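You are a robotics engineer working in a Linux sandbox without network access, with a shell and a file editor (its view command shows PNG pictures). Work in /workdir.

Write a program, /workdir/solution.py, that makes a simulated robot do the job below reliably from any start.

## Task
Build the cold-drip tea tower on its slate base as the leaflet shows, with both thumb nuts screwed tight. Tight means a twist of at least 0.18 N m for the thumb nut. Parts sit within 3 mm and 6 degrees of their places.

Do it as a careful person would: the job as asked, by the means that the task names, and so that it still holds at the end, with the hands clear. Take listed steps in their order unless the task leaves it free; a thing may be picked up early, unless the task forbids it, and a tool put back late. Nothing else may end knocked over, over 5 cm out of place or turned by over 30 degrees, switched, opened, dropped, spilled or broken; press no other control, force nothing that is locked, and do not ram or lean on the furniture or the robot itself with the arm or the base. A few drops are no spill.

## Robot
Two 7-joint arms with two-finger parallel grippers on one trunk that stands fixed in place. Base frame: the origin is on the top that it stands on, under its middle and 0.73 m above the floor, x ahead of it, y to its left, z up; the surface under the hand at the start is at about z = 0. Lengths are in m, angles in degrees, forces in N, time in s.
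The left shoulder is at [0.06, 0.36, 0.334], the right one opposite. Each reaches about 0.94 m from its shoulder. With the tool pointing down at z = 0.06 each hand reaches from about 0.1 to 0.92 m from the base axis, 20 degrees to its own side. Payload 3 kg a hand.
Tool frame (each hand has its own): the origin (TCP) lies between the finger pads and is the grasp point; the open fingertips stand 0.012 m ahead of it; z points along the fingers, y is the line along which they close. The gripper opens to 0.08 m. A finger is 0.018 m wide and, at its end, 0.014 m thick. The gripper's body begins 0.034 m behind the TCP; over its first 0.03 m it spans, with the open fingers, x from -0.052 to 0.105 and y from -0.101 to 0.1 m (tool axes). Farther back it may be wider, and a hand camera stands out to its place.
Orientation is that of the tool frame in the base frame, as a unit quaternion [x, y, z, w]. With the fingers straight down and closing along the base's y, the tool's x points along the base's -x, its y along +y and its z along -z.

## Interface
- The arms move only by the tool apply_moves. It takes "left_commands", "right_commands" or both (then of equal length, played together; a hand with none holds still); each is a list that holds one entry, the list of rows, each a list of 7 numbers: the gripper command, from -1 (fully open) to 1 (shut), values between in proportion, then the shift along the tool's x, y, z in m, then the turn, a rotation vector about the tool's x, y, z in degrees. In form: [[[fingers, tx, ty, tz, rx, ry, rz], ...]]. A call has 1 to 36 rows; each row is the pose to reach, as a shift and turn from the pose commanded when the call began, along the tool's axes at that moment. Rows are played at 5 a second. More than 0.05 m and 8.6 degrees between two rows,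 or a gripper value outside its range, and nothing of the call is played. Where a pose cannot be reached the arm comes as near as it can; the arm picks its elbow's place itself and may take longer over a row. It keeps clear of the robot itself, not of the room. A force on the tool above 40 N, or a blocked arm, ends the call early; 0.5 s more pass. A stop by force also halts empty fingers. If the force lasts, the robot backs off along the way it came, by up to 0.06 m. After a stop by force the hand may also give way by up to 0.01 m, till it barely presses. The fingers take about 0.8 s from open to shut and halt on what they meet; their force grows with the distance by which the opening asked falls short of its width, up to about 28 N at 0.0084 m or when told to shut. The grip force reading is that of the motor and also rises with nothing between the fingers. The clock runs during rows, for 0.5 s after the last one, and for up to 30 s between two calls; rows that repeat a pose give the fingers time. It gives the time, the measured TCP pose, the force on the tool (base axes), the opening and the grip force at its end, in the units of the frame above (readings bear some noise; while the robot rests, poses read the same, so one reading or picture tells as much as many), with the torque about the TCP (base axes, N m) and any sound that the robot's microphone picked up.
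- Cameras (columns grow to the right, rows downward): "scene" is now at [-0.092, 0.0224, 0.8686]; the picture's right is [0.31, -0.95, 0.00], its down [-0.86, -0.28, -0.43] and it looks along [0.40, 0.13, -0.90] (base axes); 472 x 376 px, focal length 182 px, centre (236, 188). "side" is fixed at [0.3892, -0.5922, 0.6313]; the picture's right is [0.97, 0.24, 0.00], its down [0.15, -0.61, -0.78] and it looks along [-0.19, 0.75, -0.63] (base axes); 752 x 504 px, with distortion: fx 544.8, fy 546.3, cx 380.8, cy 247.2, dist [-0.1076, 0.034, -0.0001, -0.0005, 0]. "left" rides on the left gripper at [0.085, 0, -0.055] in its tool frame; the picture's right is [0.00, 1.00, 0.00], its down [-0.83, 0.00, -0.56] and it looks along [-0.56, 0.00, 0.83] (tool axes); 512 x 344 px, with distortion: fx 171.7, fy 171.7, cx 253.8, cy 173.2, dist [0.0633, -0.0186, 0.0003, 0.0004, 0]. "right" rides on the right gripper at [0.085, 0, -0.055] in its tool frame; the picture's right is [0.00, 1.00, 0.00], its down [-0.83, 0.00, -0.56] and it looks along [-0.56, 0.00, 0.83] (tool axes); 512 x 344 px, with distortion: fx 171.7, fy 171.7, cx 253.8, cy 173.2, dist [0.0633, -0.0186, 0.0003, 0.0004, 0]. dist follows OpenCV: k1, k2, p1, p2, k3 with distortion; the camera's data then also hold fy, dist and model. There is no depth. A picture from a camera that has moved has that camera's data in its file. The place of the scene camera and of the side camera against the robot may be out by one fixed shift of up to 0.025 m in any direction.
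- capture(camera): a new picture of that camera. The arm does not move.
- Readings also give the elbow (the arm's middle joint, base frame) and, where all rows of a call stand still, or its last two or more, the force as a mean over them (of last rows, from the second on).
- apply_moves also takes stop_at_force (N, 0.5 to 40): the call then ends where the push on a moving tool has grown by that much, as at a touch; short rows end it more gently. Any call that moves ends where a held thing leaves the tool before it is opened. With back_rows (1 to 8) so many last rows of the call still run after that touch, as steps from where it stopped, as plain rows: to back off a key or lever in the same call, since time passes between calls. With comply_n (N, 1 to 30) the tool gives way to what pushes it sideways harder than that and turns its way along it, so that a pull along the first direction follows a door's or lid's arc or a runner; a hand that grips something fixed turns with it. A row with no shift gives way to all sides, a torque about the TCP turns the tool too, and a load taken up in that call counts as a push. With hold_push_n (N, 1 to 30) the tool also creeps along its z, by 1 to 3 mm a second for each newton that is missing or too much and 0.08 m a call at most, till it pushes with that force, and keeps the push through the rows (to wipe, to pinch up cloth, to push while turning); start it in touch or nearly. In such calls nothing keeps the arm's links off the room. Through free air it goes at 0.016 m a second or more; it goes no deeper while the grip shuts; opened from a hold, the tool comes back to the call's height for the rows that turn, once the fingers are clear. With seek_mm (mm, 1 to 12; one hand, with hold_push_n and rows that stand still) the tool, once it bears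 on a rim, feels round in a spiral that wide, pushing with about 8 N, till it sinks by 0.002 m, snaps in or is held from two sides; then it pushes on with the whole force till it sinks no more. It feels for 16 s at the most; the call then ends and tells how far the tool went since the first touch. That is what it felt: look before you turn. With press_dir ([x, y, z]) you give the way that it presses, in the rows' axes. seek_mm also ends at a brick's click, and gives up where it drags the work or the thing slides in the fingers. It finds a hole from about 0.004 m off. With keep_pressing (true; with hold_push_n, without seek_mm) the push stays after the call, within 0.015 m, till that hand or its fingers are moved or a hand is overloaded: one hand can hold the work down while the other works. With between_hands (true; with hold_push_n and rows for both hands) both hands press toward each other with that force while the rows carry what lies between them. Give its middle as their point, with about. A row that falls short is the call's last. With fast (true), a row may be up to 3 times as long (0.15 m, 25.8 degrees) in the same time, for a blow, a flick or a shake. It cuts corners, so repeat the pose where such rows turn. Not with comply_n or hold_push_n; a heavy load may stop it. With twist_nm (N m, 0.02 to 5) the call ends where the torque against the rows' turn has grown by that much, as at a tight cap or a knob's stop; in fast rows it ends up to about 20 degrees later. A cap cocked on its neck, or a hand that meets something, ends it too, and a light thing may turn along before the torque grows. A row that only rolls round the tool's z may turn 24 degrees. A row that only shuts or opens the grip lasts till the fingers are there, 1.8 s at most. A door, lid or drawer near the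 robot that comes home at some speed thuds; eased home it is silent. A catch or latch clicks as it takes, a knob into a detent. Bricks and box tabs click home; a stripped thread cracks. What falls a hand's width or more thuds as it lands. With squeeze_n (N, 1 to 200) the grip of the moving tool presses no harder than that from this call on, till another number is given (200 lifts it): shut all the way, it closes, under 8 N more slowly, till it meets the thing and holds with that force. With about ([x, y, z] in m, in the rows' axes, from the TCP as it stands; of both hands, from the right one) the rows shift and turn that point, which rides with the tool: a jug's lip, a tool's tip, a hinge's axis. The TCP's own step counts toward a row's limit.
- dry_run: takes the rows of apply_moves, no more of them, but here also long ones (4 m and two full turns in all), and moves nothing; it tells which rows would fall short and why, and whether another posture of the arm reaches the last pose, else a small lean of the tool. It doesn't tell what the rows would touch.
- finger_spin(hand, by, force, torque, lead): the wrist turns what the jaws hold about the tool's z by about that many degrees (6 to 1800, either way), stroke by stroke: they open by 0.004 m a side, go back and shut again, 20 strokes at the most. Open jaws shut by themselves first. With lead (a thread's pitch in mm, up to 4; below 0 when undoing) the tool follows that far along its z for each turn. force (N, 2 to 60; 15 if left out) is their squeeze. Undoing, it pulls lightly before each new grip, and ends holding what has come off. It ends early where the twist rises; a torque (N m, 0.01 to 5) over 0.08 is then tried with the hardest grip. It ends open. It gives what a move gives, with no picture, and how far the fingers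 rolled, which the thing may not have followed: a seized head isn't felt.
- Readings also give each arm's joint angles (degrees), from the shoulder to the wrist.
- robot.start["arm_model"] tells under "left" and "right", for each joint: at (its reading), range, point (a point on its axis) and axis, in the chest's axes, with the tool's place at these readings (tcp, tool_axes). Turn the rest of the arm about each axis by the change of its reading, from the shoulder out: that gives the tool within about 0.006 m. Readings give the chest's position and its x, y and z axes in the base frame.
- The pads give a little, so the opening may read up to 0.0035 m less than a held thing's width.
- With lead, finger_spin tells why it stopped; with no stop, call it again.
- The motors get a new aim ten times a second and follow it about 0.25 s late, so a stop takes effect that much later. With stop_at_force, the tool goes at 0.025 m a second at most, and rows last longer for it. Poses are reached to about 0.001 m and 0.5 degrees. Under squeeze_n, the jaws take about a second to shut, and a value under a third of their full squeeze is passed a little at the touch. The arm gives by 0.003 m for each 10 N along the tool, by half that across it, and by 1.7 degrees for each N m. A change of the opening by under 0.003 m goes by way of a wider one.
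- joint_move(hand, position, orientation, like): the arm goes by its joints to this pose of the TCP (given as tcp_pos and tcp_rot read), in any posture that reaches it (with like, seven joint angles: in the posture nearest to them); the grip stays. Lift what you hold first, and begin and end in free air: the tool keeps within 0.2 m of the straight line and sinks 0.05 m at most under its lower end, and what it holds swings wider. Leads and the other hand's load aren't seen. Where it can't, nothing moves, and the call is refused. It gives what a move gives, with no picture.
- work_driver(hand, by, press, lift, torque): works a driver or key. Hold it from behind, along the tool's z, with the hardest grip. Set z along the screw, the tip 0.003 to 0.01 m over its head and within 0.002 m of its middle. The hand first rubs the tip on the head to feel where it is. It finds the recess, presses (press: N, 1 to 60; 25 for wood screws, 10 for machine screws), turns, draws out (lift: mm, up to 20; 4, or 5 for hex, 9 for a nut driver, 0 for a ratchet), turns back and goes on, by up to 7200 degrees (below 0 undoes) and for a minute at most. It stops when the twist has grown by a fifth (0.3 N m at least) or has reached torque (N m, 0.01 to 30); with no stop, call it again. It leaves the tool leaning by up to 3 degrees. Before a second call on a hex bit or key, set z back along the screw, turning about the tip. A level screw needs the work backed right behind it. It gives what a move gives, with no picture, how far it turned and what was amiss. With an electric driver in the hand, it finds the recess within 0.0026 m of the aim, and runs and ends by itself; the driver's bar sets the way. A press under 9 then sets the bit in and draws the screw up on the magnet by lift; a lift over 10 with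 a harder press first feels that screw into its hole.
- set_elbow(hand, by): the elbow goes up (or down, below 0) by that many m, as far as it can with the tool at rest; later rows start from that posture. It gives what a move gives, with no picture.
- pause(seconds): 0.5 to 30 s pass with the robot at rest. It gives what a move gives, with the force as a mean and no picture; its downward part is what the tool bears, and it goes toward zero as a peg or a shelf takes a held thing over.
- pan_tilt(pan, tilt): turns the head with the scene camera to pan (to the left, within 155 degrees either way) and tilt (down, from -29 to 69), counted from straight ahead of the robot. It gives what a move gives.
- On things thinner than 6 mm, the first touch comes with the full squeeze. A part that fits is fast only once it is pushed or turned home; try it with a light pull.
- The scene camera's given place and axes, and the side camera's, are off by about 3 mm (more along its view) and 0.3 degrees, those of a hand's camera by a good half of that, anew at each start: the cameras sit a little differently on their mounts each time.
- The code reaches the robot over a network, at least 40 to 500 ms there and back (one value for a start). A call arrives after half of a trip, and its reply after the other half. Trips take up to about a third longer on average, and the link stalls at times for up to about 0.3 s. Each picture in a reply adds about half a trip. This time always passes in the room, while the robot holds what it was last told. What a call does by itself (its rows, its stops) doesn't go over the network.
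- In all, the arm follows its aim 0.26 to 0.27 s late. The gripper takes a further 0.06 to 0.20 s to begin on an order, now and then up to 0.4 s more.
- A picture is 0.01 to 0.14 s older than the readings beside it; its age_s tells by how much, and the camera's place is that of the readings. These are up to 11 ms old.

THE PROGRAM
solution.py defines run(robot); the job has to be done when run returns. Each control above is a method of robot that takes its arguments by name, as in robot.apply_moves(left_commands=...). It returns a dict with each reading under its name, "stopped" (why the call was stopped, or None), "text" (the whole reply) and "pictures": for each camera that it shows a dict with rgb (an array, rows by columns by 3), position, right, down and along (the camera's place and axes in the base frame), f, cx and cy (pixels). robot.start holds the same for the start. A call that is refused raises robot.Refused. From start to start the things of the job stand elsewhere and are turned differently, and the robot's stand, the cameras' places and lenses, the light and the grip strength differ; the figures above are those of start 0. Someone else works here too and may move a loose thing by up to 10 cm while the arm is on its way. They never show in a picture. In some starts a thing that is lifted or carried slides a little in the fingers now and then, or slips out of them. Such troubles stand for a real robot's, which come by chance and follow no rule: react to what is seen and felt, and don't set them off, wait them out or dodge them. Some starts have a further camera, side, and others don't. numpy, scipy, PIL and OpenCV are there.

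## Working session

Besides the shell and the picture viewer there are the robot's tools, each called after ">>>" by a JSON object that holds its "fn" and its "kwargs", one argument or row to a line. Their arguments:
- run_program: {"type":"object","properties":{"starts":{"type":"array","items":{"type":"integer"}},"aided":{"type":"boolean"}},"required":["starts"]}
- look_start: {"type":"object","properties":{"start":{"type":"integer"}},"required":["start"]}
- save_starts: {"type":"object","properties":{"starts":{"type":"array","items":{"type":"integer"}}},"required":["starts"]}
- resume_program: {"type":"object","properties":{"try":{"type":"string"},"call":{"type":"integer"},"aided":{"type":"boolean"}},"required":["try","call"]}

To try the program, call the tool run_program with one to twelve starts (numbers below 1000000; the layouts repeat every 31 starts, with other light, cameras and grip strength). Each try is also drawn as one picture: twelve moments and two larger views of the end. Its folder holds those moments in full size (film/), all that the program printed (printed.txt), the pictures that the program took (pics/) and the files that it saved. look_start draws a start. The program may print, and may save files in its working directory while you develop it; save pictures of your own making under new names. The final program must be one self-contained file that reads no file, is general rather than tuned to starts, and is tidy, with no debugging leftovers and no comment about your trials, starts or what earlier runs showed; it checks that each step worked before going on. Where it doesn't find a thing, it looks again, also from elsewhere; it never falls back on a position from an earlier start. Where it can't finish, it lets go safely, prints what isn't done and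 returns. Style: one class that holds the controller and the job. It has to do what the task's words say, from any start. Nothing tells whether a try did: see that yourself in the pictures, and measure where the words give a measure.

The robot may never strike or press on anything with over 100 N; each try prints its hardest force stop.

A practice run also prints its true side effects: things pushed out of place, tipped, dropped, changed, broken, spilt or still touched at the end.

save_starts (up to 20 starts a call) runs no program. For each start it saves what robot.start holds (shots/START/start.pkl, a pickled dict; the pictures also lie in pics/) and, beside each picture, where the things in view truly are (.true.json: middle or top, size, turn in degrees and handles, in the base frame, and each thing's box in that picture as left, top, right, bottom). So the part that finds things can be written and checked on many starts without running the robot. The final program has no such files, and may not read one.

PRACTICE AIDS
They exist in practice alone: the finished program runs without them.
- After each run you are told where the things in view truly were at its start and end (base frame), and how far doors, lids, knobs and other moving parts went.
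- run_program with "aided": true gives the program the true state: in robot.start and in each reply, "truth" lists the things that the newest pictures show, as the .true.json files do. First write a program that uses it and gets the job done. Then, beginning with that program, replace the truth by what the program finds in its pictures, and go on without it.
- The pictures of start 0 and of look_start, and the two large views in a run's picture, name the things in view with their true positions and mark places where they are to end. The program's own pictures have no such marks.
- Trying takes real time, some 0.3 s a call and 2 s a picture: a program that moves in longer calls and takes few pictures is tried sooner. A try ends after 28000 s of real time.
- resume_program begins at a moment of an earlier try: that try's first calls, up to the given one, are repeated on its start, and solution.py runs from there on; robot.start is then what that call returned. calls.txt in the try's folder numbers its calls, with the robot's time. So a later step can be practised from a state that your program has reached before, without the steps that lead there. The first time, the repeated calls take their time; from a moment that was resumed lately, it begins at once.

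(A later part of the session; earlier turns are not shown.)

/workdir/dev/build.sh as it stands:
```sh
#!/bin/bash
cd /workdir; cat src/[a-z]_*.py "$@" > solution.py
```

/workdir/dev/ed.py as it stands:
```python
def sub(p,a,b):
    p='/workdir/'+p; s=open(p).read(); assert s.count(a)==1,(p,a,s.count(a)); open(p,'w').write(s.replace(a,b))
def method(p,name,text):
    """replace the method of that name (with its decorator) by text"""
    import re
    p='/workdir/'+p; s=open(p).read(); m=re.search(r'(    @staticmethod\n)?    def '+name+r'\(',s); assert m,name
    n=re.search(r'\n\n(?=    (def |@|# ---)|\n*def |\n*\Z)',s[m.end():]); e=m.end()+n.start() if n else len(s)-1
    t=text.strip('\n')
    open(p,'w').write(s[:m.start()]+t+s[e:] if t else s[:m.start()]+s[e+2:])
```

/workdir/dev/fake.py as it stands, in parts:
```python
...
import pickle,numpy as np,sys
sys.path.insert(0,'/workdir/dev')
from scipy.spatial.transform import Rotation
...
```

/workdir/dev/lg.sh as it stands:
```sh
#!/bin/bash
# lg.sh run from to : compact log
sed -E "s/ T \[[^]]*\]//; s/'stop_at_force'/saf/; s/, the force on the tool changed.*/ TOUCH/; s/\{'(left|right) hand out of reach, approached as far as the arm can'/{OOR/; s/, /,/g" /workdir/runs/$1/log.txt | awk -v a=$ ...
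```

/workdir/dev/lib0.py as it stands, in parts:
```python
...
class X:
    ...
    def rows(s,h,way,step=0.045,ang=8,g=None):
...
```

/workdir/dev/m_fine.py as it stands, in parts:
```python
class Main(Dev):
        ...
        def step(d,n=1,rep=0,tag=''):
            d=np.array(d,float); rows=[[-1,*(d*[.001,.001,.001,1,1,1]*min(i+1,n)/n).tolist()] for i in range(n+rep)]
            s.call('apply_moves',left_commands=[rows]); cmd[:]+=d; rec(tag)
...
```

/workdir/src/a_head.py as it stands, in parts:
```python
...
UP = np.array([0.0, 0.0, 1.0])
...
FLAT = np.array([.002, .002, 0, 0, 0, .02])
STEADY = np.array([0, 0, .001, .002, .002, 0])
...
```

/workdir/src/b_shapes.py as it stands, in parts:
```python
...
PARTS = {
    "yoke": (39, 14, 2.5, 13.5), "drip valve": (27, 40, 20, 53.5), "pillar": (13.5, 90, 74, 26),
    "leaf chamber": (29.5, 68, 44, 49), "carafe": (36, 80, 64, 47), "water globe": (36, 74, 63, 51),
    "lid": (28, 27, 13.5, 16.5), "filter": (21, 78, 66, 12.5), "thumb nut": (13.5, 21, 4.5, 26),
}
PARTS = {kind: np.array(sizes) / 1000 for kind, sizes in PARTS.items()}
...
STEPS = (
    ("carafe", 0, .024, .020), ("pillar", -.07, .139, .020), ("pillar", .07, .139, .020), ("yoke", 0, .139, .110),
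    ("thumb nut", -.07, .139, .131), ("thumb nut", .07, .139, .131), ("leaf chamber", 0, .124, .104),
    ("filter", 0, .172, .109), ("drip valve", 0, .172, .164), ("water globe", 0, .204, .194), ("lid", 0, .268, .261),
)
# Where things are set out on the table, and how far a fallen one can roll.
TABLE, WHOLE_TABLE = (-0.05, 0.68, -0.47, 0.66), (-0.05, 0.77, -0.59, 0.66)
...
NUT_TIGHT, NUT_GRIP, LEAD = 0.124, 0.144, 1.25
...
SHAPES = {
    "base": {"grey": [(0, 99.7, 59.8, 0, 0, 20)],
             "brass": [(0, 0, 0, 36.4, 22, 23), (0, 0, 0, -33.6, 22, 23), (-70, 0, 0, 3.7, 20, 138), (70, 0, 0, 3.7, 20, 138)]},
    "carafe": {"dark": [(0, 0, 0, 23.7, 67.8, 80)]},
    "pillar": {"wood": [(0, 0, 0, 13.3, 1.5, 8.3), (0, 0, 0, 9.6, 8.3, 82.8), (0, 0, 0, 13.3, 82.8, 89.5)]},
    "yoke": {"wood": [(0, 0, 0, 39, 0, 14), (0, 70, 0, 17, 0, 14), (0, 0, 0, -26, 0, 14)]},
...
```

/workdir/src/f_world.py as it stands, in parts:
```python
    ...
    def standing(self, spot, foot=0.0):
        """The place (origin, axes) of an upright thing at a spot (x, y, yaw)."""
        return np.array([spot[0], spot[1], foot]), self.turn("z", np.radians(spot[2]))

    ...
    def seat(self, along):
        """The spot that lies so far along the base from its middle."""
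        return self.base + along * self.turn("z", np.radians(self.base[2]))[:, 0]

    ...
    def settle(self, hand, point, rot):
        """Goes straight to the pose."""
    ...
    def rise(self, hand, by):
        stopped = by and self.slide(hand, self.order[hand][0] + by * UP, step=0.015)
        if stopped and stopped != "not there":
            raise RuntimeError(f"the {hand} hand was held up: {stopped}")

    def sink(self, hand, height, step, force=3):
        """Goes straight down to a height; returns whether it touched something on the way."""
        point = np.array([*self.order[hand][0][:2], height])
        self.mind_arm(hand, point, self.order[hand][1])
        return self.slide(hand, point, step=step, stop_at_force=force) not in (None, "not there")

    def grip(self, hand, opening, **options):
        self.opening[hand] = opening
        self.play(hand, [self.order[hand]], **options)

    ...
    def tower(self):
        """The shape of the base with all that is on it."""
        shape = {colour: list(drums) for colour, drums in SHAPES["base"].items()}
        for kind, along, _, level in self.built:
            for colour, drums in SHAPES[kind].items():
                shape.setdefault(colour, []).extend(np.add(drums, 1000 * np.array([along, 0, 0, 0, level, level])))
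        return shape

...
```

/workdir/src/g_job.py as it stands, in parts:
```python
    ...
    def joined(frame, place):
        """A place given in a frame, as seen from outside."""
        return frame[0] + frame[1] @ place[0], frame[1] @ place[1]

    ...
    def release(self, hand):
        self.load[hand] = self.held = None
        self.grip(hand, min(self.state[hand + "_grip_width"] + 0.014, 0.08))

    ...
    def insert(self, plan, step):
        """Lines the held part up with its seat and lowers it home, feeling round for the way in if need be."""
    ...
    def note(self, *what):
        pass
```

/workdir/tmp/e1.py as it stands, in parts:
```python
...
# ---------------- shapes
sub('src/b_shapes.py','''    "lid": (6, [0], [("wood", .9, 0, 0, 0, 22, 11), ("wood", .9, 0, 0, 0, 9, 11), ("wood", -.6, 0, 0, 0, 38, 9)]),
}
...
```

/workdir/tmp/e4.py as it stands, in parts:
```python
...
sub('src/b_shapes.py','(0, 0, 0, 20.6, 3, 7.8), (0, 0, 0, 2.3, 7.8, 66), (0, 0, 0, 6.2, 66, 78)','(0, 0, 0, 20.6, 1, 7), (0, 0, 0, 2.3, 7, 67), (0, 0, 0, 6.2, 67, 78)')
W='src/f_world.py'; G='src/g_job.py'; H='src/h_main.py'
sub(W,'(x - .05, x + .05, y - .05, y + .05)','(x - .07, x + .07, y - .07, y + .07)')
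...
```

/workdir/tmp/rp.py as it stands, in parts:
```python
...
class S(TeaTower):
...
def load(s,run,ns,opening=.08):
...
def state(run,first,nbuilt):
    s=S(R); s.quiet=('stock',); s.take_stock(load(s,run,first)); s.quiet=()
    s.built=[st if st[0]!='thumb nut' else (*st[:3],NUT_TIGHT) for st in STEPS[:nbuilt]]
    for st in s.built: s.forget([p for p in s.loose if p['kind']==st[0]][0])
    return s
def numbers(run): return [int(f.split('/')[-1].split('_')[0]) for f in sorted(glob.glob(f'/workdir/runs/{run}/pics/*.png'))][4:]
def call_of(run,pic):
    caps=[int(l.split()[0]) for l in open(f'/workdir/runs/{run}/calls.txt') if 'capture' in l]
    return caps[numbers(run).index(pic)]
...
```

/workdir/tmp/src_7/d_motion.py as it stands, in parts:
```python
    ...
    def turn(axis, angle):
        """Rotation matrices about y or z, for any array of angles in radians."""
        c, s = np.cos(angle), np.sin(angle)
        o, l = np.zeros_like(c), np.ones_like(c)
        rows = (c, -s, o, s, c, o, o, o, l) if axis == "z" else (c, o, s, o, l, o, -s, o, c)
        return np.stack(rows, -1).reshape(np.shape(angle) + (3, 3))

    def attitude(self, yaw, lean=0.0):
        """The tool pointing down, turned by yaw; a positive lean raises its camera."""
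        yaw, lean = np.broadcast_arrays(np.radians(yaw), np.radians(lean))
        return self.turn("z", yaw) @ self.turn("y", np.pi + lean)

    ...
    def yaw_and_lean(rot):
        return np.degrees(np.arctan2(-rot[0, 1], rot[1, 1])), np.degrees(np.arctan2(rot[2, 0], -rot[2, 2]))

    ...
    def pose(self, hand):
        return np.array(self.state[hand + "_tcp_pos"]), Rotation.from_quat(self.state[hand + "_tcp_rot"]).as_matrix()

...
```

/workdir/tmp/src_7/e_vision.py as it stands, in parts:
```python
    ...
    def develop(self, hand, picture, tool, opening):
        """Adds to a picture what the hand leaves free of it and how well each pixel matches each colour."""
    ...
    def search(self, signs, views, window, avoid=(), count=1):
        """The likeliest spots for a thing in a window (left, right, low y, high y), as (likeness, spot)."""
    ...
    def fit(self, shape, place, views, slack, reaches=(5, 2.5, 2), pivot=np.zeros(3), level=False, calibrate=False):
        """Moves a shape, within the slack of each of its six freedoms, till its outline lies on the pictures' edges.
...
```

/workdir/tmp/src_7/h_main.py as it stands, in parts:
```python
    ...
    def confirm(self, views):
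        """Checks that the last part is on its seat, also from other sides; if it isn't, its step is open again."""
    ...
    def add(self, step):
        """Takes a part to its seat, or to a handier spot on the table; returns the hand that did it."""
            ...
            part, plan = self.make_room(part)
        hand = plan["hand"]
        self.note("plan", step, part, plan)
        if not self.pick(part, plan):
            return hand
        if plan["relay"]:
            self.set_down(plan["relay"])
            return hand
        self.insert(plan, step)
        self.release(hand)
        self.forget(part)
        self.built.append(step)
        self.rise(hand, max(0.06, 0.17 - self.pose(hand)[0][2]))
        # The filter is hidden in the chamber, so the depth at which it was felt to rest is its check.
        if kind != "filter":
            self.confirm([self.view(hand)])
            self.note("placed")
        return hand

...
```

View /workdir/runs/053_start1033/film.png

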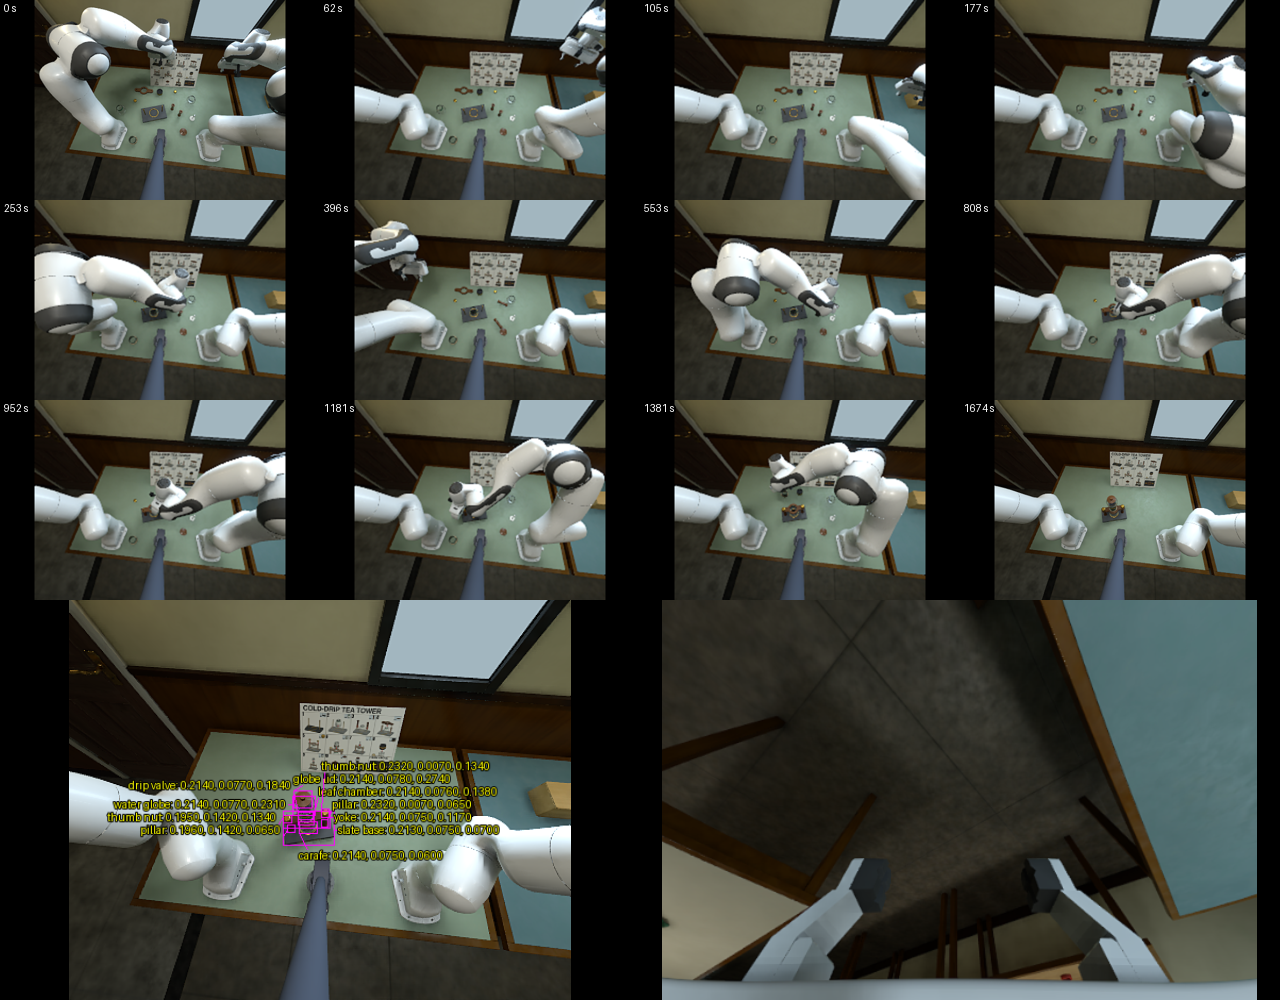

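```bash
cd /workdir/tmp && cat > t12.py <<'E'
from rp import *
import re
s=S(R); rows={}
for f in sorted(glob.glob('/workdir/runs/0[345][0-9]_*/log.txt')):
    prev=np.zeros(2); out=[]
    for l in open(f):
        m=re.search(r' ([lr]) \S+ .*p \[[^]]*\] \[([-\d.]+), ([-\d.]+)\]',l)
        if m: h,yaw,lean=m[1],float(m[2]),float(m[3])
        m=re.search(r'PLACED ([a-z ]+) (\[[^]]*\])',l)
        if m and m[1] in ('yoke','leaf chamber','drip valve','water globe','lid','carafe'):
            o=np.array(eval(m[2])); Rz=s.turn('z',np.radians(yaw))[:2,:2]
            rows.setdefault(m[1],[]).append((*(o@Rz),*((o-prev*(m[1]!='yoke'))@Rz),lean)); prev=o
for k,v in rows.items():
    v=np.array(v); print(k,len(v),'abs mean',v[:,:2].mean(0),'sd',v[:,:2].std(0),'rel mean',v[:,2:4].mean(0),'sd',v[:,2:4].std(0),'max',np.sort(np.linalg.norm(v[:,:2],axis=1))[-4:],'relmax',np.sort(np.linalg.norm(v[:,2:4],axis=1))[-3:])
E
python3 t12.py; for r in ../runs/0[345]*/shots.pkl; do echo -n "$(echo $r | cut -d/ -f3) "; done
```

```text
carafe 36 abs mean [-0.005  0.142] sd [0.631 0.498] rel mean [-0.005  0.142] sd [0.631 0.498] max [1.    1.    1.414 1.414] relmax [1.    1.414 1.414]
yoke 37 abs mean [0.094 0.22 ] sd [0.836 1.471] rel mean [0.094 0.22 ] sd [0.836 1.471] max [1.    1.414 1.414 9.   ] relmax [1.414 1.414 9.   ]
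leaf chamber 31 abs mean [0.052 0.01 ] sd [0.591 0.742] rel mean [-0.037 -0.105] sd [0.612 0.862] max [1.414 1.414 1.414 2.236] relmax [1.414 1.414 2.236]
drip valve 30 abs mean [0.283 0.139] sd [1.025 0.695] rel mean [0.28  0.203] sd [1.153 0.866] max [2.    2.    2.236 2.236] relmax [2.236 2.236 2.828]
water globe 31 abs mean [-0.356  0.347] sd [0.771 0.694] rel mean [-0.598  0.368] sd [0.968 1.214] max [1.414 1.414 2.    2.   ] relmax [2.236 2.828 3.162]
lid 31 abs mean [-0.107  0.001] sd [0.975 0.786] rel mean [ 0.056 -0.128] sd [0.921 0.742] max [2.    2.    2.236 2.236] relmax [2.    2.    2.236]
030_start37 030_start38 030_start39 030_start41 030_start52 030_start55 030_start57 030_start58 030_start59 030_start60 030_start61 031_start3 032_start59 033_start1 033_start12 033_start14 033_start2 033_start5 033_start9 034_start12 035_start1 035_start12 035_start14 035_start2 035_start5 035_start9 036_start63 036_start64 036_start68 036_start72 036_start73 036_start83 036_start84 036_start86 036_start90 036_start92 037_start89 038_start5 038_start75 038_start89 040_start100 040_start103 040_start106 040_start114 040_start115 040_start117 040_start119 040_start120 040_start121 040_start123 040_start93 040_start99 041_start114 042_start117 043_start93 044_start93 047_start1019 048_start1022 049_start1019 050_start1022 051_start1022 052_start1019 
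```

```bash
cd /workdir/tmp && cat > t13.py <<'E'
from rp import *
s=S(R); s.quiet=('basemet',)
NAME={'lid':'globe lid'}
def dv(d):
    d=dict(d); d['rgb']=cv2.imdecode(d['rgb'],1); h=d['cam']; return s.develop(h,d,d[h+'_pose'],d[h+'_w'])
def ests(v):
    built=s.built; kind,_,_,foot=built[-1]
    top=s.fit(SHAPES[kind],s.standing(s.base,foot),[v],np.array([.002,.002,0,0,0,0]))[0][0][:2]
    out=[top-s.base[:2]]
    s.built=built[:-1]; out.append(top-s.fit(s.tower(),s.standing(s.base),[v],FLAT)[0][0][:2])
    s.built=built[:6]; sh=s.tower(); s.built=built
    out.append(top-s.fit(sh,s.standing(s.base),[v],FLAT)[0][0][:2])
    (o,a),met=s.fit(sh,s.standing(s.base),[v],FLAT+STEADY); out.append(top-(o+a[:,2]*(foot+PARTS[kind][1]))[:2])
    return np.array(out),met
if __name__=='__main__':
  rows=[]
  for f in sorted(glob.glob('/workdir/runs/0[345][0-9]_*/shots.pkl'))[int(sys.argv[1])::2]:
    if f.split('/')[-2][:3] in ('033','035'): continue
    for d in pickle.load(open(f,'rb')):
        b=d['belief']
        if d['tag']!='add' or d['step']<7 or b['held'] or not d['truth'] or b['built'][-1][0]=='filter': continue
        s.__dict__.update(b); kind=s.built[-1][0]; T={}
        for t in d['truth']: T.setdefault(t['name'],[]).append(t['centre'][:2])
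        if NAME.get(kind,kind) not in T or 'slate base' not in T: continue
        ref=[np.mean(T[k],0) for k,n in (('slate base',1),('thumb nut',2),('pillar',2)) if len(T.get(k,()))==n]
        true=np.array(T[NAME.get(kind,kind)][0])-np.mean(ref,0)
        if np.linalg.norm(true)>.01 or np.linalg.norm(d[d['cam']+'_pose'][0][:2]-s.base[:2])>.02: continue
        v=dv(d); e,met=ests(v); Rz=s.turn('z',np.radians(s.yaw_and_lean(v['tool'][1])[0]))[:2,:2]
        rows.append((kind,1000*true@Rz,1000*e@Rz,met))
  pickle.dump(rows,open(f'o{sys.argv[1]}.pkl','wb'))
E
export OMP_NUM_THREADS=1; python3 t13.py 0 & python3 t13.py 1; wait; python3 - <<'E'
import pickle,numpy as np
np.set_printoptions(suppress=True,precision=2,linewidth=200)
rows=pickle.load(open('o0.pkl','rb'))+pickle.load(open('o1.pkl','rb'))
for k in ('leaf chamber','drip valve','water globe','lid'):
    t=np.array([r[1] for r in rows if r[0]==k]); e=np.array([r[2] for r in rows if r[0]==k]); d=e-t[:,None]
    print(k,len(t),'true',t.mean(0),t.std(0),'met',np.min([r[3] for r in rows if r[0]==k]).round(2)); print('   bias',d.mean(0).ravel(),'sd',d.std(0).ravel())
E
```

```text
leaf chamber 30 true [ 0.   -0.02] [0.6  0.63] met 0.34
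   bias [ 0.15  0.02  0.16 -0.05  0.16 -0.05  0.07 -0.09] sd [0.7  0.52 0.66 0.53 0.66 0.53 0.78 0.54]
drip valve 30 true [0.26 0.18] [1.01 0.63] met 0.36
   bias [-0.03  0.02  0.07  0.02  0.14  0.04  0.14  0.1 ] sd [1.   0.4  1.02 0.41 1.04 0.42 1.17 0.43]
water globe 31 true [-0.4   0.31] [0.67 0.63] met 0.39
   bias [ 0.16 -0.19  0.39 -0.18  0.55 -0.25  0.52 -0.34] sd [0.44 0.48 0.58 0.45 0.6  0.45 0.68 0.48]
lid 31 true [-0.13  0.01] [0.91 0.76] met 0.28
   bias [-0.05 -0.04 -0.   -0.09  0.38 -0.08  0.44 -0.15] sd [0.41 0.59 0.59 0.64 0.64 0.75 0.72 0.79]
```

```bash
cd /workdir/tmp && cat > t14.py <<'E'
from t13 import *
import re
rows=[]
for f in sorted(glob.glob('/workdir/runs/0[345][0-9]_*/shots.pkl')):
    if f.split('/')[-2][:3] in ('033','035'): continue
    L={}
    for l in open(f[:-9]+'log.txt'):
        m=re.search(r'^ *(\d+) .* ([lr]) \S+ .*p (\[[^]]*\]) \[([-\d.]+), ([-\d.]+)\]',l)
        if m: L[int(m[1])]=np.array(eval(m[3]))/1000,float(m[4]),float(m[5])
    sh=pickle.load(open(f,'rb'))
    for p,d in zip(sh,sh[1:]):
        b=d['belief']
        if d['tag']!='add' or d['step']<7 or b['held'] or not d['truth'] or b['built'][-1][0]=='filter' or not p['belief']['held']: continue
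        s.__dict__.update(b); kind=s.built[-1][0]; T={}
        for t in d['truth']: T.setdefault(t['name'],[]).append(t['centre'][:2])
        if NAME.get(kind,kind) not in T or 'slate base' not in T: continue
        ref=[np.mean(T[k],0) for k,n in (('slate base',1),('thumb nut',2),('pillar',2)) if len(T.get(k,()))==n]
        true=np.array(T[NAME.get(kind,kind)][0])-np.mean(ref,0)
        if np.linalg.norm(true)>.01: continue
        out=[]
        for n in (3,2):
            pt,yaw,lean=L[d['n']-n]; Rz=s.turn('z',np.radians(yaw))[:2,:2]
            out+=list(1000*(s.joined((pt,s.attitude(yaw,lean)),p['belief']['held']['place'])[0]-s.base)[:2]@Rz)
        rows.append((kind,*(1000*true@Rz),*out))
for k in ('leaf chamber','drip valve','water globe','lid'):
    v=np.array([r[1:] for r in rows if r[0]==k]); print(k,len(v),'mean',v.mean(0),'sd',v.std(0),'resid',(v[:,:2]-v[:,2:4]).std(0))
E
python3 t14.py; cd ..; W=170 dev/lg.sh 050_start1022 335 362 | grep -v -E "LEG|SEEN" | head -44
```

```text
leaf chamber 30 mean [ 0.002 -0.018  0.346 -0.142  0.241 -0.147] sd [0.6   0.628 1.013 0.39  1.021 0.403] resid [0.97  0.668]
drip valve 30 mean [ 0.258  0.179  0.187  0.023  0.09  -0.027] sd [1.007 0.631 0.319 0.344 0.402 0.515] resid [1.002 0.508]
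water globe 31 mean [-0.396  0.315  0.24   0.152  0.203  0.137] sd [0.673 0.634 0.498 0.38  0.473 0.416] resid [0.656 0.677]
lid 31 mean [-0.131  0.008  0.304 -0.041  0.179 -0.009] sd [0.907 0.756 0.534 0.445 0.545 0.411] resid [0.837 0.759]
 335 1341.8     r 1r  p [240.3,75.3,287.6] [65.3,-0.1] F [0.7,0.2,-1.4] w 0.0508 24.8 q [65,-10,2,137,1,53,2]  
 336 1344.9     r 12r {saf: 4} p [240.2,76.0,270.2] [65.3,-0.3] F [-1.0,-0.6,0.0] w 0.0508 25.1 q [65,-8,2,138,1,50,2] stopped in row 11 (right hand): the force on the to
 336 1344.9 LOWERED 0.0 [0. 0. 0.]
 337 1346.1     r 1r  p [240.2,76.0,270.1] [65.3,-0.3] F [0.4,-0.1,0.6] w 0.0649 0.0 q [65,-8,2,138,1,50,2]  
 338 1347.7     r 4r  p [240.3,75.4,329.6] [65.3,-0.3] F [-0.2,0.8,-0.6] w 0.0649 0.0 q [65,-13,3,133,1,59,2]  
 339 1347.7 SHOWS water globe 0.7795 [ 0.0224 -0.1653 -0.2492]
 339 1347.7 PLACED water globe [0.0,0.0] [0.194,0.268] tilt 0 yaw 123.0 5.0
 339 1347.7 MARK ===== ('lid',0,0.268,0.261)
 339 1347.7 PLAN right lean 0 yaws 0.0 60.0 relay None at [461.5,-57.5] 0
 340 1353.1     r 20r  p [461.6,-57.0,127.2] [0.3,0.2] F [-0.6,0.4,-0.5] w 0.0371 0.0 q [48,13,-10,137,5,31,33]  
 341 1354.5     r joint_move  p [461.7,-57.7,125.5] [-0.1,0.1] F [0.1,0.6,0.0] w 0.0371 0.2 q [37,13,0,137,0,30,37]  
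 342 1354.5 FIND lid True moved [-1.3,-3.4] err [0.2,0.0] z [0.0,0.027] tilt 0
 343 1356.8     r 5r  p [459.8,-61.2,55.6] [-0.1,0.2] F [-0.1,0.3,0.1] w 0.0371 0.1 q [37,23,0,136,0,21,37]  
 344 1356.8 FIND lid True moved [-0.2,0.3] err [0.0,0.3] z [0.0,0.027] tilt 0
 345 1358.2     r 1r  p [459.8,-61.1,55.7] [-0.1,0.2] F [-0.7,0.0,0.1] w 0.0371 0.0 q [37,23,0,136,0,21,37]  
 346 1361.0     r 10r {saf: 3} p [460.6,-60.2,25.8] [-0.1,0.2] F [-0.1,1.4,-0.6] w 0.0371 0.2 q [37,28,0,135,0,17,37]  
 347 1362.1     r 1r  p [460.6,-60.2,25.9] [-0.1,0.2] F [0.5,-0.4,0.4] w 0.0371 0.0 q [37,28,0,135,0,17,37]  
 348 1363.5     r 1r {'squeeze_n': 200} p [460.6,-60.2,25.8] [-0.1,0.2] F [0.3,-0.6,0.1] w 0.0165 25.0 q [37,28,0,135,0,17,37]  
 350 1366.2     r 7r  p [459.2,-60.3,125.2] [-0.1,0.2] F [1.1,-0.9,0.1] w 0.0165 25.0 q [37,13,0,138,0,30,37]  
 351 1373.0     r 29r  p [240.0,76.4,312.5] [65.3,0.1] F [0.5,0.4,-0.4] w 0.0165 25.4 q [52,-12,15,135,4,57,-1]  
 352 1374.3     r joint_move  p [239.9,76.3,313.4] [65.3,0.1] F [0.5,0.5,0.9] w 0.0165 25.4 q [65,-12,2,135,0,57,2]  
 353 1374.3 BASEMET 0.5364
 353 1374.3 BASE [0.2406,0.0763,5.2503] err [0.6,0.3] 0.3 z [0.0,0.139] tilt 0
 353 1374.3 HOLD lid met 0.95 change [0.8,-0.6,-0.1] [-0.0,-0.7,0.0] err [-0.3,-0.2,0.1] tilt 0
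 353 1374.3 SLID -0.0004
 354 1375.9     r 1r  p [241.0,76.7,313.5] [65.3,0.1] F [0.4,0.5,-0.8] w 0.0165 25.4 q [65,-12,2,134,0,57,2]  
 355 1376.9     r 1r  p [240.8,77.3,302.1] [65.3,-0.0] F [-0.8,-0.7,-0.5] w 0.0165 24.7 q [65,-11,2,135,0,55,2]  
 356 1376.9 BASEMET 0.5552
 356 1376.9 BASE [0.2407,0.0761,5.3415] err [0.7,0.1] 0.3 z [0.0,0.139] tilt 0
 356 1376.9 HOLD lid met 0.89 change [0.5,-0.6,-0.2] [-0.0,-0.7,0.0] err [-0.4,0.8,-0.2] tilt 0
 356 1376.9 SLID -0.0002
 357 1378.5     r 1r  p [240.7,77.2,301.1] [65.3,0.1] F [1.0,0.6,0.3] w 0.0165 24.9 q [65,-11,2,135,0,55,2]  
 358 1381.1     r 10r {saf: 4} p [240.9,76.6,286.8] [65.3,-0.0] F [-0.8,0.6,1.4] w 0.0165 24.9 q [65,-10,2,137,0,53,2] stopped in row 9 (right hand): the force on the too
 358 1381.1 LOWERED -0.0 [0. 0. 0.]
 359 1382.3     r 1r  p [240.9,76.6,286.7] [65.3,0.1] F [0.5,-0.2,0.0] w 0.0308 0.1 q [65,-10,2,137,0,53,2]  
 360 1383.9     r 4r  p [241.6,76.0,346.1] [65.3,0.1] F [0.7,-0.5,0.0] w 0.0308 0.0 q [64,-14,3,131,1,62,1]  
 361 1383.9 SHOWS lid 0.8415 [ 0.2712 -0.4432 -0.3964]
 361 1383.9 PLACED lid [1.0,0.0] [0.261,0.288] tilt 0 yaw -130.0 5.0
 362 1392.6     r 36r  p [494.9,-711.8,353.0] [-40.0,-0.1] F [0.9,0.2,-0.1] w 0.0308 0.0 q [4,1,-44,114,1,65,0]  
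```

```bash
cd /workdir/tmp && cat > t15.py <<'E'
from t13 import *
import t13
run=sys.argv[1]; n=numbers(run); s=t13.s=state(run,n[:6],0); s.quiet=('basemet',); cal(s,run)
s.built=[st if st[0]!='thumb nut' else (*st[:3],NUT_TIGHT) for st in STEPS[:6]]
for k in n[-30:]:
    v=load(s,run,[k],.04)[0]; print(k,call_of(run,k),v['hand'],v['tool'][0],np.round(s.yaw_and_lean(v['tool'][1])))
E
python3 t15.py 053_start1033 | tail -23
```

```text
596 536 left [ 0.207 -0.243  0.18 ] [-0. 15.]
598 538 left [ 0.209 -0.242  0.111] [-0. 15.]
604 543 left [ 0.208 -0.241  0.081] [-0. 15.]
608 547 left [0.215 0.076 0.272] [-65.  15.]
611 550 left [0.215 0.078 0.26 ] [-65.  15.]
627 566 right [0.416 0.049 0.133] [30. -0.]
629 568 right [0.416 0.048 0.063] [30. -0.]
635 573 right [0.416 0.047 0.033] [30. -0.]
639 577 right [0.215 0.076 0.225] [75. -0.]
642 580 right [0.215 0.075 0.214] [75. -0.]
647 585 right [0.214 0.075 0.256] [75. -0.]
655 593 left [ 0.359 -0.228  0.175] [-60.   0.]
657 595 left [ 0.357 -0.226  0.105] [-60.   0.]
662 600 left [ 0.358 -0.227  0.075] [-60.   0.]
666 604 left [0.214 0.076 0.299] [-65.  -0.]
669 607 left [0.215 0.077 0.287] [-65.  -0.]
675 612 left [0.215 0.077 0.33 ] [-65.  -0.]
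678 615 left [ 0.091 -0.168  0.128] [30. 15.]
680 617 left [ 0.091 -0.169  0.057] [30. 15.]
685 622 left [ 0.091 -0.168  0.027] [30. 15.]
689 626 left [0.215 0.077 0.316] [-64.  15.]
692 629 left [0.215 0.077 0.305] [-64.  15.]
697 634 left [0.216 0.078 0.348] [-64.  15.]
```

```bash
cd /workdir/tmp && cat > t15.py <<'E'
from t13 import *
import t13
run='053_start1033'; n=numbers(run); s=t13.s=state(run,n[:6],0); s.quiet=('basemet',); cal(s,run)
B=[st if st[0]!='thumb nut' else (*st[:3],NUT_TIGHT) for st in STEPS]
s.base[2]-=3; s.base[:2]-=(.002,.001)
for k,nb,w in ((n[-24],7,.063),(647,9,.067),(675,10,.065),(697,11,.03)):
    s.built=B[:nb]; v=load(s,run,[k],w)[0]; print(k,v['hand'],B[nb-1][0],(1000*ests(v)[0][1:]).ravel())
E
python3 t15.py
```

```text
588 right leaf chamber [ 1.023 -0.724  1.023 -0.724  0.737 -0.932]
647 right drip valve [-0.14   0.43   0.012  0.489 -0.248  0.396]
675 left water globe [1.458 0.621 1.445 0.712 1.183 0.647]
697 left lid [0.774 2.164 0.856 1.293 0.689 1.356]
```

```bash
cd /workdir && cat > tmp/e.py <<'E'
import sys; sys.path.insert(0,'/workdir/dev')
from ed import *
method('src/h_main.py','shows','''
    def offset(self, step, views):
        """How far beside its seat the pictures show a step's part; endlessly far if they don't show it."""
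        kind, along, _, foot = step
        place = self.standing(self.seat(along), foot)
        seen, met = self.fit(SHAPES[kind], place, views, np.array([.001, .001, .002 if kind == "thumb nut" else .001, 0, 0, 0]))
        self.note("shows", kind, met, 1000 * (seen[0] - place[0]))
        return (seen[0] - place[0]) * (1, 1, 0) if met > 0.3 else np.full(3, np.inf)

    def shows(self, step, views):
        return np.linalg.norm(self.offset(step, views)) < 0.003

    def true_up(self, hand, seated, step):
        """Moves a part that was let go at the very side of its seat towards the middle; returns a picture of it."""
        view = self.view(hand)
        offset = self.offset(step, [view])
        if step[0] in LOOSE_FITS and 0.0016 < np.linalg.norm(offset) < 0.005:
            point, rot = seated
            self.settle(hand, point + 0.001 * UP, rot)
            self.grip(hand, 0)
            self.settle(hand, point + 0.003 * UP, rot)
            self.settle(hand, point + 0.003 * UP - 0.7 * offset, rot)
            self.sink(hand, point[2] - 0.003, 0.002)
            self.release(hand)
            self.rise(hand, 0.06)
            view = self.view(hand)
        return view
''')
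sub('src/h_main.py','''        self.insert(plan, step)
''','''        self.insert(plan, step)
        seated = self.pose(hand)
''')
sub('src/h_main.py','self.confirm([self.view(hand)])','self.confirm([self.true_up(hand, seated, step)])')
sub('src/b_shapes.py','''# Where things are set out''','''LOOSE_FITS = ("drip valve", "water globe", "lid")
# Where things are set out''')
E
python3 tmp/e.py; cd tmp; sed -i 's/top=s.fit(SHAPES\[kind\],s.standing(s.base,foot),\[v\],np.array(\[.002,.002,0,0,0,0\]))/top=s.fit(SHAPES[kind],s.standing(s.base,foot),[v],np.array([.001,.001,.001,0,0,0]))/' t13.py; export OMP_NUM_THREADS=1; python3 t13.py 0 & python3 t13.py 1; wait; cat > t16.py <<'E'
import pickle,numpy as np
np.set_printoptions(suppress=True,precision=2,linewidth=200)
rows=pickle.load(open('o0.pkl','rb'))+pickle.load(open('o1.pkl','rb'))
for k in ('leaf chamber','drip valve','water globe','lid'):
    t=np.array([r[1] for r in rows if r[0]==k]); e=np.array([r[2] for r in rows if r[0]==k]); d=e-t[:,None]
    print(k,len(t),'true',t.mean(0),t.std(0),'bias',d.mean(0)[0],'sd',d.std(0)[0],'meas',e[:,0].std(0),np.sort(np.linalg.norm(e[:,0],axis=1))[-5:])
E
python3 t16.py; cat ../dev/res.sh; grep MARK ../runs/050_start1022/log.txt | tail -4
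```

```text
leaf chamber 30 true [ 0.   -0.02] [0.6  0.63] bias [0.27 0.03] sd [0.57 0.52] meas [0.61 0.57] [1.24 1.32 1.52 1.66 2.23]
drip valve 30 true [0.26 0.18] [1.01 0.63] bias [-0.08  0.01] sd [0.65 0.41] meas [0.55 0.58] [1.15 1.22 1.25 1.31 1.63]
water globe 31 true [-0.4   0.31] [0.67 0.63] bias [ 0.28 -0.19] sd [0.44 0.47] meas [0.42 0.66] [1.09 1.26 1.39 1.42 1.48]
lid 31 true [-0.13  0.01] [0.91 0.76] bias [ 0.05 -0.04] sd [0.51 0.59] meas [0.58 0.59] [1.06 1.17 1.47 1.52 1.73]
#!/bin/bash
# res.sh run mark main.py : build with the state of that mark
cd /workdir; python3 - "$@" <<'P'
import sys,pickle,base64
m=pickle.load(open(f'/workdir/runs/{sys.argv[1]}/marks.pkl','rb')); print(sorted(m))
open('/workdir/tmp/state.py','w').write(f"STATE = {base64.b64encode(m[int(sys.argv[2])])!r}\n")
P
shift 2; dev/build.sh dev/harness.py "$@" tmp/state.py
 258 1166.3 MARK ===== ('filter', 0, 0.172, 0.109)
 281 1205.0 MARK ===== ('drip valve', 0, 0.172, 0.164)
 311 1280.1 MARK ===== ('water globe', 0, 0.204, 0.194)
 339 1347.7 MARK ===== ('lid', 0, 0.268, 0.261)
```

```bash
cd /workdir && sed -i 's/0.0016 < np.linalg.norm(offset)/0.0013 < np.linalg.norm(offset)/; s/ - 0.7 \* offset, rot/ - offset, rot/' src/h_main.py && cat > dev/m_true.py <<'E'
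class Main(Dev):
    bias = 0
    def line_up(s, hand, along, foot, nudge=0):
        super().line_up(hand, along, foot, nudge + s.turn('z', 0.8 * len(s.built)) @ (.0013, 0, 0))
    def offset(s, step, views):
        r = super().offset(step, views); s.note('placed'); return r
    def main(s):
        while len(s.built) < 11: s.add(STEPS[len(s.built)])
E
for r in 040_start99 040_start103 040_start119 040_start120; do echo $r $(grep -E "MARK.*(valve|globe|lid)" runs/$r/log.txt | awk '{print $1}'); done; dev/res.sh 040_start99 $(grep -E "MARK.*valve" runs/040_start99/log.txt | awk '{print $1}' | tail -1) dev/m_true.py
```

```text
040_start99 368 395 424
040_start103 404 435 462
040_start119 410 437 466
040_start120 663 687 710 753
[0, 54, 82, 115, 148, 172, 202, 242, 271, 307, 337, 368, 395, 424]
```

>>> {"fn": "resume_program", "kwargs": {
  "try": "040_start99",
  "call": 368,
  "aided": true
}}

```text
start 99: the program ran to its end; ended at 1161 s after 85 calls; force stops 0; side effects: none; picture: runs/054_start99/film.png
truly, at the start (base frame, m): slate base middle [0.344, -0.033, 0.07], turned -84.0 degrees; carafe middle [0.204, 0.111, 0.04], turned -142.0 degrees; pillar middle [0.443, 0.109, 0.045], turned -139.0 degrees; pillar middle [0.14, -0.172, 0.045], turned 99.0 degrees; yoke middle [0.364, 0.269, 0.007], turned -56.0 degrees; leaf chamber middle [0.217, 0.289, 0.034], turned -110.0 degrees; filter middle [0.343, -0.204, 0.039], turned 91.0 degrees; drip valve middle [0.473, -0.074, 0.02], turned 42.0 degrees; water globe middle [0.409, -0.327, 0.037], turned 83.0 degrees; globe lid middle [0.054, -0.197, 0.014], turned -32.0 degrees; thumb nut middle [0.21, -0.069, 0.011], turned -180.0 degrees; thumb nut middle [0.11, -0.012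, 0.011], turned -53.0 degrees; leaflet middle [0.64, -0.01, 0.133], turned -87.0 degrees
truly, at the end (base frame, m): slate base middle [0.342, -0.034, 0.07], turned -86.0 degrees; carafe middle [0.341, -0.034, 0.06], turned -168.0 degrees; pillar middle [0.337, 0.036, 0.065], turned -114.0 degrees; pillar middle [0.347, -0.103, 0.065], turned 107.0 degrees; yoke middle [0.343, -0.033, 0.117], turned -86.0 degrees; leaf chamber middle [0.342, -0.034, 0.138], turned 165.0 degrees; filter middle [0.342, -0.034, 0.148], turned -81.0 degrees; drip valve middle [0.342, -0.033, 0.184], turned 56.0 degrees; water globe middle [0.342, -0.032, 0.231], turned 87.0 degrees; globe lid middle [0.341, -0.032, 0.274], turned 71.0 degrees; thumb nut middle [0.347, -0.103, 0.134], turned 88.0 degrees; thumb nut middle [0.337, 0.036, 0.134], turned 136.0 degrees; leaflet middle [0.64, -0.01, 0.133], turned -87.0 degrees
built 11 cpu 5
```

```bash
cd /workdir && W=150 dev/lg.sh 054_start99 | grep -E "PLACED|SHOWS|LOWERED|EXC|SETB"; W=130 dev/lg.sh 054_start99 | grep -A9 -m1 PLACED
```

```text
  24 1046.6 LOWERED 0.0001 [0. 0. 0.]
  27 1049.0 SHOWS drip valve 0.6535 [-0.0012  0.6483  0.2052]
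  27 1049.0 PLACED drip valve [0.0,1.0] [0.164,0.204] tilt 0 yaw 56.0 -86.0
  27 1049.0 SHOWS drip valve 0.6535 [-0.0012  0.6483  0.2052]
  27 1049.0 PLACED drip valve [0.0,1.0] [0.164,0.204] tilt 0 yaw 56.0 -86.0
  27 1049.0 PLACED drip valve [0.0,1.0] [0.164,0.204] tilt 0 yaw 56.0 -86.0
  58 1120.3 LOWERED -0.0003 [0. 0. 0.]
  61 1122.8 SHOWS water globe 0.8341 [ 0.1649  0.7895 -0.2422]
  61 1122.8 PLACED water globe [0.0,2.0] [0.194,0.268] tilt 0 yaw 87.0 -86.0
  61 1122.8 SHOWS water globe 0.8341 [ 0.1649  0.7895 -0.2422]
  61 1122.8 PLACED water globe [0.0,2.0] [0.194,0.268] tilt 0 yaw 87.0 -86.0
  61 1122.8 PLACED water globe [0.0,2.0] [0.194,0.268] tilt 0 yaw 87.0 -86.0
  81 1158.3 LOWERED 0.0001 [0. 0. 0.]
  84 1160.7 SHOWS lid 0.7524 [-0.3096  1.0061 -0.4898]
  84 1160.7 PLACED lid [-1.0,2.0] [0.261,0.288] tilt 0 yaw 71.0 -86.0
  84 1160.7 SHOWS lid 0.7524 [-0.3096  1.0061 -0.4898]
  84 1160.7 PLACED lid [-1.0,2.0] [0.261,0.288] tilt 0 yaw 71.0 -86.0
  84 1160.7 PLACED lid [-1.0,2.0] [0.261,0.288] tilt 0 yaw 71.0 -86.0
  27 1049.0 PLACED drip valve [0.0,1.0] [0.164,0.204] tilt 0 yaw 56.0 -86.0
  27 1049.0 SHOWS drip valve 0.6535 [-0.0012  0.6483  0.2052]
  27 1049.0 PLACED drip valve [0.0,1.0] [0.164,0.204] tilt 0 yaw 56.0 -86.0
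  27 1049.0 PLACED drip valve [0.0,1.0] [0.164,0.204] tilt 0 yaw 56.0 -86.0
  27 1049.0 MARK ===== ('water globe',0,0.204,0.194)
  27 1049.0 PLAN left lean 0 yaws 300.0 210.0 relay None at [411.6,-326.6] 0
  28 1057.0     r 36r  p [352.7,-836.0,312.7] [-60.4,6.2] F [0.1,0.2,0.3] w 0.0665 0.1 q [-20,8,-40,112,6,68,-3]  
  29 1063.0     r 27r  p [-334.2,-864.8,354.4] [-127.7,-0.1] F [-0.1,-1.2,-0.2] w 0.0665 0.0 q [-76,28,-63,94,26,74,-16]  
  29 1063.0 LEG [-0.334  -0.8643  0.354 ] -128.0 0.0 61 None
  30 1064.7     r joint_move  p [-334.4,-864.4,353.6] [-128.2,-0.1] F [-1.0,0.2,-0.4] w 0.0665 0.0 q [-99,18,-34,95,10,70,-6]  
```

```bash
cd /workdir/tmp && cat > t16.py <<'E'
import pickle,numpy as np
np.set_printoptions(suppress=True,precision=2,linewidth=200)
rows=pickle.load(open('o0.pkl','rb'))+pickle.load(open('o1.pkl','rb'))
for k in ('drip valve','water globe','lid'):
    t=np.array([r[1] for r in rows if r[0]==k]); e=np.array([r[2] for r in rows if r[0]==k])
    print(k,'rms',np.sqrt((t**2).mean()).round(2),end=' ')
    for cols in ([0],[2],[0,2]):
        A=e[:,cols].transpose(0,2,1).reshape(-1,len(cols)); c=np.linalg.lstsq(A,t.ravel(),rcond=None)[0]; print(cols,c,np.sqrt(((A@c-t.ravel())**2).mean()).round(2),end=' | ')
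    print()
E
export OMP_NUM_THREADS=1; python3 t13.py 0 & python3 t13.py 1; wait; python3 t16.py;  sed -i 's/np.array(\[.001,.001,.001,0,0,0\])/np.array([.002,.002,0,0,0,0])/' t13.py;  python3 t13.py 0 & python3 t13.py 1; wait; python3 t16.py
```

```text
drip valve rms 0.87 [0] [1.15] 0.54 | [2] [0.97] 0.58 | [0, 2] [0.91 0.23] 0.54 | 
water globe rms 0.75 [0] [0.95] 0.51 | [2] [0.54] 0.67 | [0, 2] [ 1.27 -0.37] 0.49 | 
lid rms 0.84 [0] [1.09] 0.55 | [2] [0.53] 0.74 | [0, 2] [ 1.24 -0.17] 0.54 | 
drip valve rms 0.87 [0] [0.61] 0.68 | [2] [0.56] 0.69 | [0, 2] [0.41 0.2 ] 0.68 | 
water globe rms 0.75 [0] [0.87] 0.49 | [2] [0.6] 0.63 | [0, 2] [ 1.12 -0.29] 0.47 | 
lid rms 0.84 [0] [0.95] 0.51 | [2] [0.61] 0.68 | [0, 2] [ 1.01 -0.08] 0.51 | 
```

```bash
cd /workdir && sed -i "s/0.8 \* len(s.built)) @ (.0013, 0, 0)/2.0 * len(s.built)) @ (.0015, 0, 0)/" dev/m_true.py && dev/res.sh 040_start99 368 dev/m_true.py && sed -i 's/0.0013 < np.linalg.norm(offset)/0.0003 < np.linalg.norm(offset)/' solution.py
```

```text
[0, 54, 82, 115, 148, 172, 202, 242, 271, 307, 337, 368, 395, 424]
```

>>> {"fn": "resume_program", "kwargs": {
  "try": "040_start99",
  "call": 368,
  "aided": true
}}

```text
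start 99: the program ran to its end; ended at 1305 s after 232 calls; force stops 0; side effects: none; picture: runs/055_start99/film.png
truly, at the start (base frame, m): slate base middle [0.344, -0.033, 0.07], turned -84.0 degrees; carafe middle [0.204, 0.111, 0.04], turned -142.0 degrees; pillar middle [0.443, 0.109, 0.045], turned -139.0 degrees; pillar middle [0.14, -0.172, 0.045], turned 99.0 degrees; yoke middle [0.364, 0.269, 0.007], turned -56.0 degrees; leaf chamber middle [0.217, 0.289, 0.034], turned -110.0 degrees; filter middle [0.343, -0.204, 0.039], turned 91.0 degrees; drip valve middle [0.473, -0.074, 0.02], turned 42.0 degrees; water globe middle [0.409, -0.327, 0.037], turned 83.0 degrees; globe lid middle [0.054, -0.197, 0.014], turned -32.0 degrees; thumb nut middle [0.21, -0.069, 0.011], turned -180.0 degrees; thumb nut middle [0.11, -0.012, 0.011], turned -53.0 degrees; leaflet middle [0.64, -0.01, 0.133], turned -87.0 degrees
truly, at the end (base frame, m): slate base middle [0.342, -0.034, 0.07], turned -86.0 degrees; carafe middle [0.341, -0.034, 0.06], turned -168.0 degrees; pillar middle [0.337, 0.036, 0.065], turned -114.0 degrees; pillar middle [0.347, -0.103, 0.065], turned 107.0 degrees; yoke middle [0.343, -0.033, 0.117], turned -86.0 degrees; leaf chamber middle [0.342, -0.034, 0.138], turned 165.0 degrees; filter middle [0.342, -0.034, 0.148], turned -81.0 degrees; drip valve middle [0.343, -0.034, 0.184], turned 56.0 degrees; water globe middle [0.343, -0.034, 0.231], turned 87.0 degrees; globe lid middle [0.343, -0.035, 0.274], turned 78.0 degrees; thumb nut middle [0.347, -0.103, 0.134], turned 88.0 degrees; thumb nut middle [0.337, 0.036, 0.134], turned 136.0 degrees; leaflet middle [0.64, -0.01, 0.133], turned -87.0 degrees
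built 11 cpu 10
```

```bash
cd /workdir && W=150 dev/lg.sh 055_start99 | grep -E "PLACED|SHOWS|LOWERED|EXC|SETB" | awk '!s[$0]++'; W=110 dev/lg.sh 055_start99 | grep -A8 -m1 "PLACED lid"
```

```text
  24 1046.5 LOWERED -0.0002 [0. 0. 0.]
  27 1048.9 SHOWS drip valve 0.6632 [-1.2624  0.6706 -0.2692]
  27 1048.9 PLACED drip valve [-1.0,1.0] [0.164,0.204] tilt 0 yaw 56.0 -86.0
  35 1057.2 SHOWS drip valve 0.6737 [ 0.1638 -0.2631  0.0032]
  35 1057.2 PLACED drip valve [1.0,0.0] [0.164,0.204] tilt 0 yaw 56.0 -86.0
  66 1128.2 LOWERED 0.0001 [0. 0. 0.]
  69 1130.6 SHOWS water globe 0.8584 [ 0.0536 -1.2131  0.6389]
  69 1130.6 PLACED water globe [1.0,-1.0] [0.194,0.268] tilt 0 yaw 87.0 -86.0
  77 1138.6 SHOWS water globe 0.8195 [ 0.4152 -0.4395  0.4409]
  77 1138.6 PLACED water globe [1.0,0.0] [0.194,0.268] tilt 0 yaw 87.0 -86.0
  98 1174.8 LOWERED 0.0041 [0. 0. 0.]
 104 1180.7 LOWERED 0.0037 [ 0.9914 -0.4767  0.    ]
 111 1186.7 LOWERED 0.0041 [2.096 0.357 0.   ]
 117 1192.4 LOWERED 0.0044 [0.113  1.3097 0.    ]
 123 1198.1 LOWERED 0.0045 [1.3207 1.2834 0.5   ]
 129 1203.9 LOWERED 0.0042 [ 0.8876  0.382  -0.5   ]
 136 1210.9 LOWERED 0.0033 [ 1.0786 -0.3753  0.5   ]
 142 1216.8 LOWERED 0.0041 [ 1.1287  2.0408 -0.5   ]
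 148 1222.5 LOWERED 0.0038 [3.3041 0.3325 0.    ]
 154 1228.4 LOWERED 0.0039 [-1.0952  1.3354  0.    ]
 160 1234.4 LOWERED 0.0036 [-0.3169  0.1843  0.5   ]
 166 1240.3 LOWERED 0.0041 [ 2.5271  1.4772 -0.5   ]
 172 1246.4 LOWERED 0.003 [ 2.6942 -0.9342 -0.5   ]
 178 1252.2 LOWERED 0.0034 [-0.4885  2.5972  0.5   ]
 184 1258.1 LOWERED 0.004 [ 4.078  -0.5979  0.    ]
 190 1264.2 LOWERED 0.0039 [-1.8704  2.2618  0.    ]
 196 1270.0 LOWERED 0.0041 [2.0572 2.8156 1.    ]
 202 1276.0 LOWERED 0.0029 [ 0.1517 -1.1504 -1.    ]
 208 1282.0 LOWERED 0.0043 [3.4984 2.124  0.    ]
 214 1288.0 LOWERED 0.0032 [-1.2921 -0.4548  0.    ]
 220 1294.0 LOWERED 0.002 [ 1.5923 -1.8434  0.    ]
 223 1296.4 SHOWS lid 0.4364 [ 1.2416 -0.5685  1.6718]
 223 1296.4 PLACED lid [0.0,0.0] [0.259,0.298] tilt 9 yaw 77.0 -86.0
 231 1304.5 SHOWS lid 0.7 [ 0.5897 -0.7471  0.599 ]
 231 1304.5 PLACED lid [1.0,-1.0] [0.261,0.288] tilt 0 yaw 78.0 -86.0
 223 1296.4 PLACED lid [0.0,0.0] [0.259,0.298] tilt 9 yaw 77.0 -86.0
 224 1297.9     l 4r  p [342.8,-33.4,294.2] [-25.6,-25.0] F [-0.9,0.3,0.5] w 0.0307 0.1 q [44,-16,12,149,-21,2
 225 1298.8     l 1r  p [342.8,-33.4,294.4] [-25.7,-25.0] F [-0.5,0.1,0.4] w 0.0162 33.0 q [44,-16,12,149,-20,
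 226 1299.6     l 1r  p [343.1,-33.3,297.0] [-25.7,-25.0] F [0.2,0.1,-0.2] w 0.0162 32.8 q [44,-16,12,149,-20,
 227 1300.4     l 1r  p [341.6,-33.5,296.8] [-25.7,-25.0] F [-1.2,-0.1,-0.3] w 0.0162 33.0 q [44,-16,12,149,-2
 228 1301.7     l 3r {saf: 3} p [341.4,-33.3,294.8] [-25.6,-25.0] F [0.0,0.5,0.6] w 0.0162 32.9 q [44,-16,12,1
 229 1303.2     l 1r  p [341.4,-33.2,294.8] [-25.6,-25.0] F [0.1,0.7,0.3] w 0.0303 0.1 q [44,-16,12,149,-20,26
 230 1304.5     l 4r  p [341.7,-32.4,355.7] [-25.6,-25.0] F [0.5,0.0,0.6] w 0.0303 0.1 q [46,-22,10,145,-15,36
 231 1304.5 SHOWS lid 0.7 [ 0.5897 -0.7471  0.599 ]
```

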